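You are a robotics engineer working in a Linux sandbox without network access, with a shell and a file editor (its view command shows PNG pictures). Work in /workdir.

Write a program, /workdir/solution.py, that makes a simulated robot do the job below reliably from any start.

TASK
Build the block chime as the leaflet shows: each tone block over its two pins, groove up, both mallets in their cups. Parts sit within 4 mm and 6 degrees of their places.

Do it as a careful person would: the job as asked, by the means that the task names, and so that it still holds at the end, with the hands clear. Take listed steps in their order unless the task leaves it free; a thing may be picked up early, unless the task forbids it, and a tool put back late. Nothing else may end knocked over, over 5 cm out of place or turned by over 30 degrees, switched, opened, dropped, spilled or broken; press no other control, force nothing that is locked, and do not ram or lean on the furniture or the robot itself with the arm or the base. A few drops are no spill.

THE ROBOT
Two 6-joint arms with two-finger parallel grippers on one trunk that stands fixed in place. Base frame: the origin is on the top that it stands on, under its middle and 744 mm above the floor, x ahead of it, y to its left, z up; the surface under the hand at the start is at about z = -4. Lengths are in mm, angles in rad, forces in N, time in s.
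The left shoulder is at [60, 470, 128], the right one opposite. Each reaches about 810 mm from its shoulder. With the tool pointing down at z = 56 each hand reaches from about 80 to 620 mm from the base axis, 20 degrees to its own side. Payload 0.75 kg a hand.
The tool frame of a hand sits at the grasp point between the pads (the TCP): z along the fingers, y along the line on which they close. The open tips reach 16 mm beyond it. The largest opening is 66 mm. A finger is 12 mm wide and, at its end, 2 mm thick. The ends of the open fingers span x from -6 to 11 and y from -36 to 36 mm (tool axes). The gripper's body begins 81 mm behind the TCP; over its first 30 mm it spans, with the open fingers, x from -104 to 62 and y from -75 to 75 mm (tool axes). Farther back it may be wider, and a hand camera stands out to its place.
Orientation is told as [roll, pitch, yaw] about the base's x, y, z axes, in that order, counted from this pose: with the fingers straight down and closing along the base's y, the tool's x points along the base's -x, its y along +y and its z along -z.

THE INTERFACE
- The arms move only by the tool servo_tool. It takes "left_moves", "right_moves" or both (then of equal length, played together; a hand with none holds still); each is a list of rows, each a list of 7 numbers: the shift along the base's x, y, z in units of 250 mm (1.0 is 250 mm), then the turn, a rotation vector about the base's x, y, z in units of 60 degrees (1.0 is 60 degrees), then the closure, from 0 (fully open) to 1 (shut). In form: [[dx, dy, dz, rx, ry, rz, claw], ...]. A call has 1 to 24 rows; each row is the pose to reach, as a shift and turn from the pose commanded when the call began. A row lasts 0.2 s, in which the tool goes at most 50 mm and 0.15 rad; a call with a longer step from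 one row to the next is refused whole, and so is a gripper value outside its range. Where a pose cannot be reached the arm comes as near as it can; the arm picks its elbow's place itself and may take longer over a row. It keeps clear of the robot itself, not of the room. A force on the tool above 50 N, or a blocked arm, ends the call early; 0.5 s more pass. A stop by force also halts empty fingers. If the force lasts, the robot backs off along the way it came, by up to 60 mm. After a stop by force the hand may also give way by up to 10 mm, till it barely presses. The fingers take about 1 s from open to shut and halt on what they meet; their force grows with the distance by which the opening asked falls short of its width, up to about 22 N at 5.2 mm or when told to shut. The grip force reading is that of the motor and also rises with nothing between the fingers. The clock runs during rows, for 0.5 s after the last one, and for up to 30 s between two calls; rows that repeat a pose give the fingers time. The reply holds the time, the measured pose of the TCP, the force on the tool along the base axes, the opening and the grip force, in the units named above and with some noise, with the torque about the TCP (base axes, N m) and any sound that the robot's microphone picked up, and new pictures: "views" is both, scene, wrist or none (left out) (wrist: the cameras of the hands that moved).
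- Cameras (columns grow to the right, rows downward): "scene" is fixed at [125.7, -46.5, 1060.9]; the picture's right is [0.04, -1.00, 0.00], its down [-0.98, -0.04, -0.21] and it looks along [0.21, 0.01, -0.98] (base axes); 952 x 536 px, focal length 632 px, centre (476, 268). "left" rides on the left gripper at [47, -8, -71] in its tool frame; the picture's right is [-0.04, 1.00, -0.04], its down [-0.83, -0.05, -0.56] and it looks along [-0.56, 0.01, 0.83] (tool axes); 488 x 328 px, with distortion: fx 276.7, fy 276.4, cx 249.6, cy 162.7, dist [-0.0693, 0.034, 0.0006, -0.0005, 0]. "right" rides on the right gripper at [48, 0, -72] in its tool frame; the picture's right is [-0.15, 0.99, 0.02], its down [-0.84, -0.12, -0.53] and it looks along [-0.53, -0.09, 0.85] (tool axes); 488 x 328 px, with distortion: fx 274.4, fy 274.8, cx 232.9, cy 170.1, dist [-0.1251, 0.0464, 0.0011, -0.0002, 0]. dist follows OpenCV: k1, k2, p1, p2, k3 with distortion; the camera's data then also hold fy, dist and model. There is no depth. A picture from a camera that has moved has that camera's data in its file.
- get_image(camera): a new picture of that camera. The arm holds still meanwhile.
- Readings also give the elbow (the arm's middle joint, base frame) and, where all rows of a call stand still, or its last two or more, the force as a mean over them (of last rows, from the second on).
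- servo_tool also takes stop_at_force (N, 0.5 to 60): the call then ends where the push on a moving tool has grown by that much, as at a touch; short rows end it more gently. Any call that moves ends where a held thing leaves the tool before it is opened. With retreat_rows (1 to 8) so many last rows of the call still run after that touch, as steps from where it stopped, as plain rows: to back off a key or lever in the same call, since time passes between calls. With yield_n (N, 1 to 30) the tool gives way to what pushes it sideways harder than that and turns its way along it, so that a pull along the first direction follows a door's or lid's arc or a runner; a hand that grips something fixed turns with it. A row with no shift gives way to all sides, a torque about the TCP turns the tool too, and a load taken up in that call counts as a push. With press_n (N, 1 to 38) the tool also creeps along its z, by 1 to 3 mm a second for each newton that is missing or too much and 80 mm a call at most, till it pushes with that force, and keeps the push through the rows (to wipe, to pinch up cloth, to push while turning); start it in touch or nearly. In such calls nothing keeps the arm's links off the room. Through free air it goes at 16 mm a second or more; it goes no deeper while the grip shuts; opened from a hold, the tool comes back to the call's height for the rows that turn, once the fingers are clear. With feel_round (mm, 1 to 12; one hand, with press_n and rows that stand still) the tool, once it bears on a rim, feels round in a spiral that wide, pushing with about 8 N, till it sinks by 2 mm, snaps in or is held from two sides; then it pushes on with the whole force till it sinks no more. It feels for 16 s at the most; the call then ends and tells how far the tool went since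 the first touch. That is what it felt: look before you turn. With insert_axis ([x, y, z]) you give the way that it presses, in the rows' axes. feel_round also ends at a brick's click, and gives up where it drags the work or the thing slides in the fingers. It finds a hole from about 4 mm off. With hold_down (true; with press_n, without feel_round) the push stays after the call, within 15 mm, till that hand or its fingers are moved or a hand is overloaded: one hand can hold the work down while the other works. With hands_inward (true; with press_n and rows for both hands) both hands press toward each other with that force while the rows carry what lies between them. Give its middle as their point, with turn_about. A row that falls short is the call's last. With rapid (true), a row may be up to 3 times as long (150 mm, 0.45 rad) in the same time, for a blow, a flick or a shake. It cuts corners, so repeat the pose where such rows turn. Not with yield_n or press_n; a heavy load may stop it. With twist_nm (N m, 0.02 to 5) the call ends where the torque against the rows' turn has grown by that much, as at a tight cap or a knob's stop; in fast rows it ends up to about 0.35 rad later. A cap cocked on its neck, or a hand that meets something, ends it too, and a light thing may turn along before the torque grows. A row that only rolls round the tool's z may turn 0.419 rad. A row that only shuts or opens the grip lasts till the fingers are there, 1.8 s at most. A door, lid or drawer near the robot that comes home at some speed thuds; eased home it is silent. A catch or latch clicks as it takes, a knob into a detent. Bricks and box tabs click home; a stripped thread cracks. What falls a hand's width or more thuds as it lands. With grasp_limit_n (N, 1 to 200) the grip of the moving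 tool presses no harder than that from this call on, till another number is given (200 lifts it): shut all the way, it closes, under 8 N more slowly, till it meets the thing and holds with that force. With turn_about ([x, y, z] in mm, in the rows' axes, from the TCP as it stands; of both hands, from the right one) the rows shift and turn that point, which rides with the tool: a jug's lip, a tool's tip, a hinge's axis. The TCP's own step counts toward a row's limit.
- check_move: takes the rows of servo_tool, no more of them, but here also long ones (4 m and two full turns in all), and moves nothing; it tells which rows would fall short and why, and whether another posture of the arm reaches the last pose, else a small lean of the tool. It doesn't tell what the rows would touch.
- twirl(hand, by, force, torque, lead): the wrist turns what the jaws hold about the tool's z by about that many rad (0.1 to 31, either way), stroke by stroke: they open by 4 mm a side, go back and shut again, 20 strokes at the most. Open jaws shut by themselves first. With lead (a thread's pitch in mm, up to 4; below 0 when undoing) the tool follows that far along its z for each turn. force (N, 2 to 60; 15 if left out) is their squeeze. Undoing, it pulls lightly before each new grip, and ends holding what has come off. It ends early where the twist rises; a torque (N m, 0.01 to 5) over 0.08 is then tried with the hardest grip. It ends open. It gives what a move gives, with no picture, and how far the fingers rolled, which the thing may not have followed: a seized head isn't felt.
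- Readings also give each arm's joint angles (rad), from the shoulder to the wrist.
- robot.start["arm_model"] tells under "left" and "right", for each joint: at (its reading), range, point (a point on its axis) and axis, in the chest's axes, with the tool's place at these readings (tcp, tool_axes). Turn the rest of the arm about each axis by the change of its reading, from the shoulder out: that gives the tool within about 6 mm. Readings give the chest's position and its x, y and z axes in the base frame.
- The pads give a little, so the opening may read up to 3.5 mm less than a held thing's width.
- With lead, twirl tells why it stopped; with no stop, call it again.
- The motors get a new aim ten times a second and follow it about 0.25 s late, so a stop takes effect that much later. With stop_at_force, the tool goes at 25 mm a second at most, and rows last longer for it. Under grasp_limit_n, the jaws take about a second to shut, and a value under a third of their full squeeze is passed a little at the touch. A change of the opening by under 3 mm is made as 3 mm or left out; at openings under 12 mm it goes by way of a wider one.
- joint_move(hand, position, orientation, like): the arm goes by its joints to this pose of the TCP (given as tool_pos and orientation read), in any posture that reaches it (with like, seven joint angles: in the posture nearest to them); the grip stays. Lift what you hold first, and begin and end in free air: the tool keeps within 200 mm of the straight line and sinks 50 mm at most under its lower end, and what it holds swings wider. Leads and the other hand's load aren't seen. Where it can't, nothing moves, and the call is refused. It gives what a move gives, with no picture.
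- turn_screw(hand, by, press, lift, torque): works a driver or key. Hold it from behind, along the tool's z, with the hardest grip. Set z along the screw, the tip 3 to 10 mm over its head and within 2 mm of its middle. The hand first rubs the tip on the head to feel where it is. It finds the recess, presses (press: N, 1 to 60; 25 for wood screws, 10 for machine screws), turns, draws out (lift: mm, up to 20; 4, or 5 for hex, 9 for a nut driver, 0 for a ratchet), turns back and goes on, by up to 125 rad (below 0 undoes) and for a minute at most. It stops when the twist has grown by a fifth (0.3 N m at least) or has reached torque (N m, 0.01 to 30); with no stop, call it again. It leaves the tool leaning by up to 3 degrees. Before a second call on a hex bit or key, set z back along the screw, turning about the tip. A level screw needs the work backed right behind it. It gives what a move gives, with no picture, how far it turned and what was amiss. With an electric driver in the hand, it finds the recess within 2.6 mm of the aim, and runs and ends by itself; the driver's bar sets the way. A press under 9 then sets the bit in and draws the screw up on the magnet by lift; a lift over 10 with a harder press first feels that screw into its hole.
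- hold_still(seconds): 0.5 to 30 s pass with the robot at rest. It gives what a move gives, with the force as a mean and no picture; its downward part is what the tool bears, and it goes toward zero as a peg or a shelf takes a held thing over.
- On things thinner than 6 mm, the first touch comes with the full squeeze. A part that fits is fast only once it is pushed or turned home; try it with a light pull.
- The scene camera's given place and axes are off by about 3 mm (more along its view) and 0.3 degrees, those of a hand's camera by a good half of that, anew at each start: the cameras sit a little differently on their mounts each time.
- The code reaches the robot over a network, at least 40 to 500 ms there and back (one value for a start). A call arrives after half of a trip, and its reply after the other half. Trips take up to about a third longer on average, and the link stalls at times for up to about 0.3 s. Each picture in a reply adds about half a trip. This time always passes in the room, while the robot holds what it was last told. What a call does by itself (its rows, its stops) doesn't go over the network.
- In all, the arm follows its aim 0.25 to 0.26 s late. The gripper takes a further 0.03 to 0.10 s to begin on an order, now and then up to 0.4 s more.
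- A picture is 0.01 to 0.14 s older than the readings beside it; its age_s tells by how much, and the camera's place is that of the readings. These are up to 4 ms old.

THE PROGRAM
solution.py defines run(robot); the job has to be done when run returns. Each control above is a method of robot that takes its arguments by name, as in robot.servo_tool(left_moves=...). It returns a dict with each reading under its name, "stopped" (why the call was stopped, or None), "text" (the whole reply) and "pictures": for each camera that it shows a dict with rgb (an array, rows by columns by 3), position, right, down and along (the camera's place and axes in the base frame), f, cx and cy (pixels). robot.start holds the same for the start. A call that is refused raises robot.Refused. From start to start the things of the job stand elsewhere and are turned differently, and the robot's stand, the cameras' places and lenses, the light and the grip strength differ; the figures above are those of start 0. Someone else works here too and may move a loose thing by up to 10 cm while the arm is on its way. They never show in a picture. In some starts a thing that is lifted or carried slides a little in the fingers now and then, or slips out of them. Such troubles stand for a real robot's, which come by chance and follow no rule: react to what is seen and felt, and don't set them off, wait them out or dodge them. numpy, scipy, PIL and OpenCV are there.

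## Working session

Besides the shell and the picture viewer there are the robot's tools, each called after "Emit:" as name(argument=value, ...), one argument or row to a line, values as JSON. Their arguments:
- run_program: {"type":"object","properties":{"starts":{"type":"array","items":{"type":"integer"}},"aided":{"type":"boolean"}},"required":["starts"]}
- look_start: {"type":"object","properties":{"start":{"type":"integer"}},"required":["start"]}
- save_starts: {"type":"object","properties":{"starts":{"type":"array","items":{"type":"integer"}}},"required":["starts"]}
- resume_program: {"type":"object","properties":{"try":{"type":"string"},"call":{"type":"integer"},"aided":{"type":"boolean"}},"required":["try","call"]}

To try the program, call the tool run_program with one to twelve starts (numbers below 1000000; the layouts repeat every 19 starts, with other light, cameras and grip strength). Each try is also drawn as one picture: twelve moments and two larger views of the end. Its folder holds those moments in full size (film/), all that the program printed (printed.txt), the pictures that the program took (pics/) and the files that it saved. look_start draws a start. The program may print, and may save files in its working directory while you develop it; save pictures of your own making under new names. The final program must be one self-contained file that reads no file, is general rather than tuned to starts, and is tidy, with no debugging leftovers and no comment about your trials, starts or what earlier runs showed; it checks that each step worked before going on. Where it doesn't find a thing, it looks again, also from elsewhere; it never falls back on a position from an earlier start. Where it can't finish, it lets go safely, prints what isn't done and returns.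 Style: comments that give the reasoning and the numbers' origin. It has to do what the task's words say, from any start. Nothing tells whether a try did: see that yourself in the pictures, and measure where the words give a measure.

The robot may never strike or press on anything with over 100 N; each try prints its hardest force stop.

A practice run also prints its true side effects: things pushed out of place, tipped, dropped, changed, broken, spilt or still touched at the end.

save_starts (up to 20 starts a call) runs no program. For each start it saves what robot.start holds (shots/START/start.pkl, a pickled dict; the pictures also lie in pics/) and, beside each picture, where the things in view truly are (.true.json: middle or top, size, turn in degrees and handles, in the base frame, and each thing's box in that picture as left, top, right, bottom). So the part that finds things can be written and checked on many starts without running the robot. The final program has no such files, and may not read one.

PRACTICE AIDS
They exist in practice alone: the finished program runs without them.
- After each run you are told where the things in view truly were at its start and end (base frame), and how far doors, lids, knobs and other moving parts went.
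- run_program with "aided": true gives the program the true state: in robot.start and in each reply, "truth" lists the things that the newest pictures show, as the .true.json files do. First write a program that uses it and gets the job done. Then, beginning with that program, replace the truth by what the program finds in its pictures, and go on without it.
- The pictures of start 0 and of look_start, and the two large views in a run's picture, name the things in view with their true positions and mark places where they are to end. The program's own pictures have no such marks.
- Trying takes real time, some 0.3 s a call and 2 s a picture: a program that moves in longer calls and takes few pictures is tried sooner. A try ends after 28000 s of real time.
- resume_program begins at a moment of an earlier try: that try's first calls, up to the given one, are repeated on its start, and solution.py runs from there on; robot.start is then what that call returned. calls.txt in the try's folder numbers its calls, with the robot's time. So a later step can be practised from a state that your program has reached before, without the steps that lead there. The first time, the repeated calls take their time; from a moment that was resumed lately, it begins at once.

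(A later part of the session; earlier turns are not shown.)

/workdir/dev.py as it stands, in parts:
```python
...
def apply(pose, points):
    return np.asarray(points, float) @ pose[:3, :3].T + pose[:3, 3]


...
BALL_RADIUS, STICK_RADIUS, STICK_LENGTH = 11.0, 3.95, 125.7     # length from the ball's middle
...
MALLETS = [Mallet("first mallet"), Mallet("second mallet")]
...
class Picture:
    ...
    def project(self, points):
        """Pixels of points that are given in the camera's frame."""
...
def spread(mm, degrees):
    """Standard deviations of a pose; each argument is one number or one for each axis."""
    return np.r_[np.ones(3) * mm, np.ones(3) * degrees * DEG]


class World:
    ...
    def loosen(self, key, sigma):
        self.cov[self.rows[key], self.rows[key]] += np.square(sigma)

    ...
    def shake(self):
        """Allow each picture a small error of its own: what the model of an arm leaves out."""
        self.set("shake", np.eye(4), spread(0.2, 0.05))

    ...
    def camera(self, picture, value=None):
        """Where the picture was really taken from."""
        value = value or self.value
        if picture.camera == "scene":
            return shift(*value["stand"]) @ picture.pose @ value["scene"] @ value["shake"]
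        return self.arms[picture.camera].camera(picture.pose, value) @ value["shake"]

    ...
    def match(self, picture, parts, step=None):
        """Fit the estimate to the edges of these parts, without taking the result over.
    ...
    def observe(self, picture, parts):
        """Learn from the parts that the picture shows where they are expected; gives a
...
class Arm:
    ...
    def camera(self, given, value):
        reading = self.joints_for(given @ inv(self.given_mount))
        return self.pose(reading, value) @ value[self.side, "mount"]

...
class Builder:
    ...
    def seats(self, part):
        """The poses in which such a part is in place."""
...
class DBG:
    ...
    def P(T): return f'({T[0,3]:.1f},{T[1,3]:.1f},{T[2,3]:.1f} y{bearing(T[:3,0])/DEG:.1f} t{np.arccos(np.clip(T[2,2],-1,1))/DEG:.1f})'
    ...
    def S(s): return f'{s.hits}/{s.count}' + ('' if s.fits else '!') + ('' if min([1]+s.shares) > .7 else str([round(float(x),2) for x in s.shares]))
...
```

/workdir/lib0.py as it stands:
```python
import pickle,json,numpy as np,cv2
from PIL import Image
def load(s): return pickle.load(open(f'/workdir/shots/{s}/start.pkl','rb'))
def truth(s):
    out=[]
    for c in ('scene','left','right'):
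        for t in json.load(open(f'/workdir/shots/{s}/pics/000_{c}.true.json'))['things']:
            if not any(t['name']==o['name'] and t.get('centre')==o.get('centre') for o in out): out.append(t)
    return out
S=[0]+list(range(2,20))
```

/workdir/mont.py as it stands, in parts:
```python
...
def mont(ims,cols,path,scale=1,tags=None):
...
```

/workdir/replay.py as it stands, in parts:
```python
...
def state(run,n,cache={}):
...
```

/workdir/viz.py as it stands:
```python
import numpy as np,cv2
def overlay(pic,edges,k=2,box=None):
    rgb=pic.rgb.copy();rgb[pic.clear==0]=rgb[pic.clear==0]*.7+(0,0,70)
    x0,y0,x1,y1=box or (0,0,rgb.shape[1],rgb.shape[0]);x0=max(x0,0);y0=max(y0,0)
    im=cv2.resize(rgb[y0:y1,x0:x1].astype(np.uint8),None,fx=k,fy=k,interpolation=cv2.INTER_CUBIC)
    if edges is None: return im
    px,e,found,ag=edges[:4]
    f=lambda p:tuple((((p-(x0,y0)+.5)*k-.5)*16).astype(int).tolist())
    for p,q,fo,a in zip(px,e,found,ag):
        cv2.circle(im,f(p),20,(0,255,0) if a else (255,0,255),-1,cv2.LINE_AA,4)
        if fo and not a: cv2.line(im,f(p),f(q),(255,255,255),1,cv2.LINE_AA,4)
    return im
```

Emit:
run_program(
  starts=[2],
)

```text
start 2: the program ran to its end; ended at 86 s after 68 calls; force stops 0; side effects: none; picture: runs/011_start2/film.png
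truly, at the start (base frame, mm): chime base middle [400.0, -217.0, 15.0], turned -89.0 degrees; pinned rail middle [184.0, -137.0, 15.0], turned 90.0 degrees; pinned rail middle [80.0, -181.0, 15.0], turned 82.0 degrees; red grooved tone block middle [481.0, -403.0, 3.0], turned -2.0 degrees; orange grooved tone block middle [247.0, -109.0, 3.0], turned -73.0 degrees; yellow grooved tone block middle [427.0, -516.0, 3.0], turned -113.0 degrees; green grooved tone block middle [378.0, -3.0, 3.0], turned -7.0 degrees; blue grooved tone block middle [214.0, -321.0, 3.0], turned 47.0 degrees; purple grooved tone block middle [353.0, 78.0, 3.0], turned 0.0 degrees; mallet middle [253.0, -439.0, 64.0], turned -87.0 degrees; mallet middle [254.0, -501.0, 64.0], turned -87.0 degrees; press base middle [382.0, 461.0, 93.0], turned -87.0 degrees; leaflet middle [600.0, 472.0, 134.0], turned -87.0 degrees; press beam middle [267.0, 456.0, 6.0], turned -87.0 degrees; slim copper foil packet middle [406.0, 287.0, 4.0], turned 3.0 degrees; white collar middle [189.0, 422.0, 2.0], turned -87.0 degrees
truly, at the end (base frame, mm): chime base middle [400.0, -217.0, 15.0], turned -89.0 degrees; pinned rail middle [184.0, -137.0, 15.0], turned 90.0 degrees; pinned rail middle [80.0, -181.0, 15.0], turned 82.0 degrees; red grooved tone block middle [481.0, -403.0, 3.0], turned -2.0 degrees; orange grooved tone block middle [247.0, -109.0, 3.0], turned -73.0 degrees; yellow grooved tone block middle [427.0, -516.0, 3.0], turned -113.0 degrees; green grooved tone block middle [378.0, -3.0, 3.0], turned -7.0 degrees; blue grooved tone block middle [214.0, -321.0, 3.0], turned 47.0 degrees; purple grooved tone block middle [353.0, 78.0, 3.0], turned 0.0 degrees; mallet middle [253.0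, -439.0, 64.0], turned -87.0 degrees; mallet middle [254.0, -501.0, 64.0], turned -87.0 degrees; press base middle [382.0, 461.0, 93.0], turned -87.0 degrees; leaflet middle [600.0, 472.0, 134.0], turned -87.0 degrees; press beam middle [267.0, 456.0, 6.0], turned -87.0 degrees; slim copper foil packet middle [406.0, 287.0, 4.0], turned 3.0 degrees; white collar middle [189.0, 422.0, 2.0], turned -87.0 degrees
[68] END calls 68 pics 0 real s 42.14 cpu 0.25
```

```bash
cd /workdir && cat runs/011_start2/log.txt | tr -s ' '
```

```text
[1] move (420.0,-340.0,260.0 y17.2 t0.0) left [-1.4 -1.5 3.9 0.14 -0.44 -0.11] F [-5. -2.7 -2. ]
[2] move (420.0,-340.0,220.0 y17.2 t0.0) left [ 1.2 1.7 1.3 0.05 -0.16 -0.11] F [7.6 2.8 2.1]
[3] zero [0. 0. 0. 0. 0. 0.] foot [0. 0. 0.] [0 0 0 0 0 0]
[4] zero [0. 0. 0. 0. 0. 0.] foot [0. 0. 0.] [0 0 0 0 0 0]
[5] zero [0. 0. 0. 0. 0. 0.] foot [0. 0. 0.] [0 0 0 0 0 0]
[6] zero [0. 0. 0. 0. 0. 0.] foot [0. 0. 0.] [0 0 0 0 0 0]
[7] zero [0. 0. 0. 0. 0. 0.] foot [0. 0. 0.] [0 0 0 0 0 0]
[8] zero [0. 0. 0. 0. 0. 0.] foot [0. 0. 0.] [0 0 0 0 0 0]
[9] zero [0. 0. 0. 0. 0. 0.] foot [0. 0. 0.] [0 0 0 0 0 0]
[10] zero [0. 0. 0. 0. 0. 0.] foot [0. 0. 0.] [0 0 0 0 0 0]
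[11] zero [ 0. -0.1 0. 0. 0. 0. ] foot [ 0. -0.1 0. ] [0 0 0 0 0 0]
[12] zero [-0.1 -0.1 0. 0. 0. 0. ] foot [-0.1 -0.1 0. ] [0 0 0 0 0 0]
[13] still [-0.1 -0.1 0. 0. 0. 0. ] foot [-0.1 -0.1 0. ] [0 0 0 0 0 0]
[14] still [-0.1 -0.1 0. 0. 0. 0. ] foot [-0.1 -0.1 0. ] [0 0 0 0 0 0]
[15] still [-0.1 -0.1 0. 0. 0. 0. ] foot [-0.1 -0.1 0. ] [0 0 0 0 0 0]
[16] still [-0.1 -0.1 0. 0. 0. 0. ] foot [-0.1 -0.1 0. ] [0 0 0 0 0 0]
[17] eps [-0.1 -0.1 0. 0. 0. 0. ] foot [-0.1 -0.1 0. ] [0 0 0 0 0 0]
[18] eps [-0.1 -0.1 0. 0. 0. 0. ] foot [-0.1 -0.1 0. ] [0 0 0 0 0 0]
[19] eps [-0.1 -0.1 0. 0. 0. 0. ] foot [-0.1 -0.1 0. ] [0 0 0 0 0 0]
[20] eps [-0.1 -0.1 0. 0. 0. 0. ] foot [-0.1 -0.1 0. ] [0 0 0 0 0 0]
[21] eps [-0.1 -0.1 0. 0. 0. 0. ] foot [-0.1 -0.1 0. ] [0 0 0 0 0 0]
[22] eps [-0.1 -0.1 0. 0. 0. 0. ] foot [-0.1 -0.1 0. ] [0 0 0 0 0 0]
[23] eps [-0.1 -0.1 0. 0. 0. 0. ] foot [-0.1 -0.1 0. ] [0 0 0 0 0 0]
[24] eps [-0.1 -0.1 0. 0. 0. 0. ] foot [-0.1 -0.1 0. ] [0 0 0 0 0 0]
[25] eps [-0.1 -0.1 0. 0. 0. 0. ] foot [-0.1 -0.1 0. ] [0 0 0 0 0 0]
[26] eps [-0.1 -0.1 0. 0. 0. 0. ] foot [-0.1 -0.1 0. ] [0 0 2 0 0 0]
[27] updown [-0.9 -0.3 -0.5 0. -0. 2. ] foot [-0.9 -0.3 -0.5] [ 0 -3 7 0 -3 0]
[28] updown [-0.8 0. 0.8 0.3 -1. 2. ] foot [-0.7 0. 0.8] [ 0 -3 3 0 -2 0]
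[29] updown [ 0.5 0.1 2.8 1.8 -5.7 2. ] foot [1.2 0.3 2.8] [ 0 -3 -4 0 2 0]
[30] updown [-0.4 0.1 1.1 0.9 -2.9 2. ] foot [-0.1 0.2 1.1] [ 0 -3 2 0 0 0]
[31] updown [-0.1 0.2 2.1 0.9 -2.9 2. ] foot [0.2 0.3 2.1] [ 0 -3 -2 0 2 0]
[32] updown [-1. -0.9 0.3 0. -0. 2. ] foot [-1. -0.9 0.3] [-2 -3 5 0 0 -2]
[33] updown [-0.3 -0.5 1. 0.9 -2.9 0. ] foot [ 0. -0.4 1. ] [-2 -3 3 0 -2 -2]
[34] updown [-0.3 -0.4 0.9 0.9 -2.9 0. ] foot [ 0. -0.3 0.9] [-2 -3 3 0 -2 0]
[35] updown [-0.9 -0.4 1.7 0.3 -1. 0. ] foot [-0.8 -0.4 1.7] [-2 -3 0 0 4 0]
[36] updown [-0.5 -0.3 1.6 0.9 -2.9 0. ] foot [-0.2 -0.2 1.6] [-2 -3 2 0 0 0]
[37] x+.4 [-0.5 -0.3 1.5 0.9 -2.9 0. ] foot [-0.2 -0.2 1.5] [-2 -3 2 0 0 0]
[38] x+.4 [-0.5 -0.3 1.5 0.9 -2.9 0. ] foot [-0.2 -0.2 1.5] [-2 -3 2 0 0 0]
[39] x+.4 [ 0.5 -0.2 1.6 1.5 -4.8 -0. ] foot [ 1.1 -0. 1.6] [-2 -3 2 0 -2 0]
[40] x+.4 [ 0.5 -0.2 1.6 1.5 -4.8 -0. ] foot [ 1.1 -0. 1.6] [-2 -3 2 0 -2 0]
[41] x+.4 [ 0.5 -0.2 1.6 1.5 -4.8 -0. ] foot [ 1.1 -0. 1.6] [-2 -3 2 0 -2 0]
[42] x+.4 [ 0.5 -0.2 1.6 1.5 -4.8 -0. ] foot [ 1.1 -0. 1.6] [-2 -3 2 0 -2 0]
[43] x+.4 [ 0.5 -0.2 1.6 1.5 -4.8 -0. ] foot [ 1.1 -0. 1.6] [-2 -3 2 0 -2 -2]
[44] x+.4 [ 0.5 -0.2 1.6 1.5 -4.8 -0. ] foot [ 1.1 -0. 1.6] [-2 -3 2 0 -2 -2]
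[45] x+.4 [ 0.8 -0.6 2.2 2.4 -7.6 -0. ] foot [ 1.7 -0.3 2.2] [-2 -3 -2 0 -2 -2]
[46] x+.4 [ 0.8 -0.6 2.2 2.4 -7.6 -0. ] foot [ 1.7 -0.3 2.2] [-2 -3 -2 0 -2 -2]
[47] x+.4 [ 0.8 -0.6 2.2 2.4 -7.6 -0. ] foot [ 1.7 -0.3 2.2] [-2 -3 -2 0 -2 -2]
[48] x+.4 [ 1.1 -0.6 2.9 3. -9.5 -0. ] foot [ 2.3 -0.2 2.9] [-4 -3 -4 0 -2 -3]
[49] x+.4 [ 2. -0.6 3.4 3.6 -11.5 -0. ] foot [ 3.4 -0.2 3.4] [-4 -3 -7 0 -2 -3]
[50] x+.4 [ 2. -0.6 3.4 3.6 -11.5 -0. ] foot [ 3.4 -0.2 3.4] [-4 -3 -7 0 -2 -3]
[51] x+.4 [ 2.6 -0.3 3.8 4.2 -13.4 0. ] foot [4.2 0.2 3.8] [-4 -2 -9 0 -2 -3]
[52] x+.4 [ 3.2 -0.6 4. 4.2 -13.4 0. ] foot [ 4.8 -0.1 4. ] [ -5 0 -12 0 -2 -3]
[53] x+.4 [ 4.1 -0.5 4.1 4.2 -13.4 0. ] foot [5.7 0. 4.1] [ -5 4 -16 0 0 -3]
[54] x+.4 [ 4.1 -0.5 4.1 4.2 -13.4 0. ] foot [5.7 0. 4.1] [ -5 4 -16 0 0 -3]
[55] x+.4 [ 4.1 -0.5 4.1 4.2 -13.4 0. ] foot [5.7 0. 4.1] [ -5 4 -16 0 0 -3]
[56] x+.4 [ 4.2 -0.8 3.3 3.6 -11.5 -0. ] foot [ 5.6 -0.4 3.3] [ -5 5 -16 0 0 -5]
[57] y+.4 [ 4.2 -0.8 3.3 3.6 -11.5 -0. ] foot [ 5.6 -0.4 3.3] [ -5 5 -16 0 0 -5]
[58] y+.4 [ 4.8 -0.5 4. 4.2 -13.4 0. ] foot [6.4 0. 4. ] [ -5 5 -19 0 2 -5]
[59] y+.4 [ 4.8 -0.5 4. 4.2 -13.4 0. ] foot [6.4 0. 4. ] [ -5 5 -19 0 2 -5]
[60] y+.4 [ 5.3 -0.4 4. 4.2 -13.4 0. ] foot [6.9 0.1 4. ] [ -5 7 -21 0 2 -5]
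[61] y+.4 [ 5.3 -0.4 4. 4.2 -13.4 0. ] foot [6.9 0.1 4. ] [ -5 7 -21 0 2 -5]
[62] y+.4 [ 5.3 -0.4 4. 4.2 -13.4 0. ] foot [6.9 0.1 4. ] [ -5 7 -21 0 2 -5]
[63] y+.4 [ 5.9 -0.1 4. 4.2 -13.4 0. ] foot [7.5 0.4 4. ] [ -5 11 -25 0 2 -3]
[64] y+.4 [ 5.9 -0.1 4. 4.2 -13.4 0. ] foot [7.5 0.4 4. ] [ -5 11 -25 0 2 -3]
[65] y+.4 [ 6.7 0.4 3.8 4.2 -13.4 0. ] foot [8.3 0.9 3.8] [ -5 12 -28 0 2 -3]
[66] y+.4 [ 6.6 0.9 3.9 4.2 -13.4 0. ] foot [8.2 1.4 3.9] [ -4 12 -28 0 2 -2]
[67] y+.4 [ 6.6 0.9 3.9 4.2 -13.4 0. ] foot [8.2 1.4 3.9] [ -4 12 -28 0 2 -2]
[68] y+.4 [ 6.5 2.9 5.1 4.2 -13.4 0. ] foot [8.1 3.4 5.1] [ 2 14 -33 0 5 2]
[68] END calls 68 pics 0 real s 42.14 cpu 0.25
```

```bash
cd /workdir && export OMP_NUM_THREADS=1 && cat t_find.py && cat t_plan.py && python - <<'E'
import replay,numpy as np
from dev import *
for n in (366,368):
    b,pic=replay.state('010',n);w=b.world;p=MALLETS[1]
    if n==368: w.value,w.cov=keep
    else: w.loosen(p,spread((6,6,3),0))
    w.shake();s=w.observe(pic,list(w.known));keep=w.value,w.cov
    print(DBG.S(s[p]),DBG.P(w.value[p]),[DBG.P(x) for x in b.seats(p)],w.value[p][2,3]/w.scale-STICK_LENGTH)
E
```

```text
import sys,time
from dev import *
from lib0 import load,truth,S
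def tname(p): return 'chime base' if p is BASE else 'pinned rail' if p in RAILS else 'mallet' if p in MALLETS else p.name.split()[0]+' grooved tone block'
if __name__=='__main__':
  ss=[int(a) for a in sys.argv[1:] if a!='v'];DBG.verbose='v' in sys.argv
  for s in ss:
    st=load(s);tr=truth(s);w=World();pic=Picture('scene',st['pictures']['scene']);t0=time.time();out=[];DBG.lines=[]
    for p in PARTS:
        ok=w.search(pic,p,[usual_lie(p,w.scale)])
        ts=[t for t in tr if t['name']==tname(p)]
        if ok and ts:
            e=min(norm(w.value[p][:2,3]-t['centre'][:2]) for t in ts);out.append(f'{e:.0f}' if e<16 else f'WRONG({p.name},{e:.0f})')
        else: out.append('?' if ok else '-'+p.name.replace('first ','').replace('second ','')[:3])
    t1=time.time();L=find_leaflets(pic,w.camera(pic))
    print(s,' '.join(out),f"s {w.scale:.3f}/{[t['size'][0]/299.3 for t in tr if t['name']=='chime base'][0]:.3f} {t1-t0:.0f}+{time.time()-t1:.0f}s",[l[12:] for l in DBG.lines if 'leaflet' in l],[(round(t['centre'][0]-t['size'][1]/2),t['centre'][1],t['size'][0]) for t in tr if t['name']=='leaflet'],flush=True)
import sys,time
from dev import *
from lib0 import load,truth,S
from t_find import tname
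class R:
    Refused=KeyError
    def check_move(s,**k): return dict(text='')
def setup(s):
    r=R();r.start=load(s);b=Builder(r);w=b.world;tr=truth(s)
    for k in (s+19,s-19):
        try: tr+=[t for t in truth(k) if not any(t['name']==u['name'] and norm(np.subtract(t['centre'][:2],u['centre'][:2]))<20 for u in tr)]
        except Exception: pass
    sc=[t for t in tr if t['name']=='chime base'][0]['size'][0]/299.3;w.value['scale'][0]=sc
    for p in PARTS:
        ts=[t for t in tr if t['name']==tname(p)]
        if not ts: print('no',p.name);continue
        t=ts[0];tr.remove(t);lie,h,sg=usual_lie(p,sc);w.set(p,shift(*t['centre'][:2])@turn(z=t['yaw']*DEG)@lie,sg);w.known.append(p)
    for t in tr:
        if t['name']=='leaflet':
            W=t['size'][0];half=np.array([.39*W,W/2+5,40]);b.leaflets.append((shift(*t['centre'][:2])@turn(z=(t['yaw']+90)*DEG)@shift(-t['size'][1]/2)@turn(y=-55*DEG)@shift(half[0],0,-40),half))
    return b
if __name__=='__main__':
  for s in [int(a) for a in sys.argv[1:]] or S:
   for flip in (0,1):
    b=setup(s);w=b.world;out=[];t0=time.time()
    if flip: w.value[BASE]=w.value[BASE]@turn(z=np.pi)
    while b.open_places():
        parts,n=b.open_places()[0];goal=b.seats(parts[0])[n]
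        plan,p=min([(b.plan(b.arms,p,w.value[p],goal),p) for p in parts],key=lambda e:e[0][0] if e[0] else 1e9)
        f=lambda pl:f"{pl[1].side[0]}{pl[0]:.0f}" if pl else 'X'
        o=f(plan)
        if not plan or plan[0]>9:
            spot=shift(250,0);o+='>'+f(b.plan(b.arms,p,w.value[p],shift(z=30)@spot))+f(b.plan(b.arms,p,shift(z=30)@spot,goal))
        out.append(o.ljust(8));w.value[p]=goal
    print(str(s).rjust(2),flip,' '.join(out),f'{time.time()-t0:.0f}s')
25/25 (425.0,-341.0,131.3 y20.2 t0.1) ['(372.3,-342.2,135.6 y0.0 t0.0)', '(428.9,-341.6,135.6 y0.0 t0.0)'] 13.435507199315438
26/27 (424.6,-341.1,132.5 y20.3 t0.1) ['(372.3,-342.2,135.6 y0.0 t0.0)', '(428.9,-341.6,135.6 y0.0 t0.0)'] 14.731245874989625
```

```bash
cd /workdir && export OMP_NUM_THREADS=1 && cat > zoom.py <<'E'
"""zoom.py RUN calls... : close-ups round the held part's feet"""
import sys,numpy as np,dev,replay
from dev import *
from viz import overlay;from mont import mont
a=[];c=[];tags=[]
for n in sys.argv[2:]:
    b,pic=replay.state(sys.argv[1],int(n));w=b.world;part=w.arms[pic.camera].part
    w.match(pic,list(w.known))
    for f in pic.project(apply(inv(w.camera(pic))@w.value[part],part.feet*w.scale)).astype(int):
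        if 0<f[1]<328:
            box=(f[0]-28,max(0,f[1]-25),f[0]+28,max(0,f[1]-25)+55);a.append(overlay(pic,None,6,box));c.append(overlay(pic,DBG.edges,6,box));tags.append(n)
mont(a+c,len(a),'v/m1.png',1,tags*2)
E
python zoom.py 010 336 338 345 351 358 360
```

```text
(no output)
```

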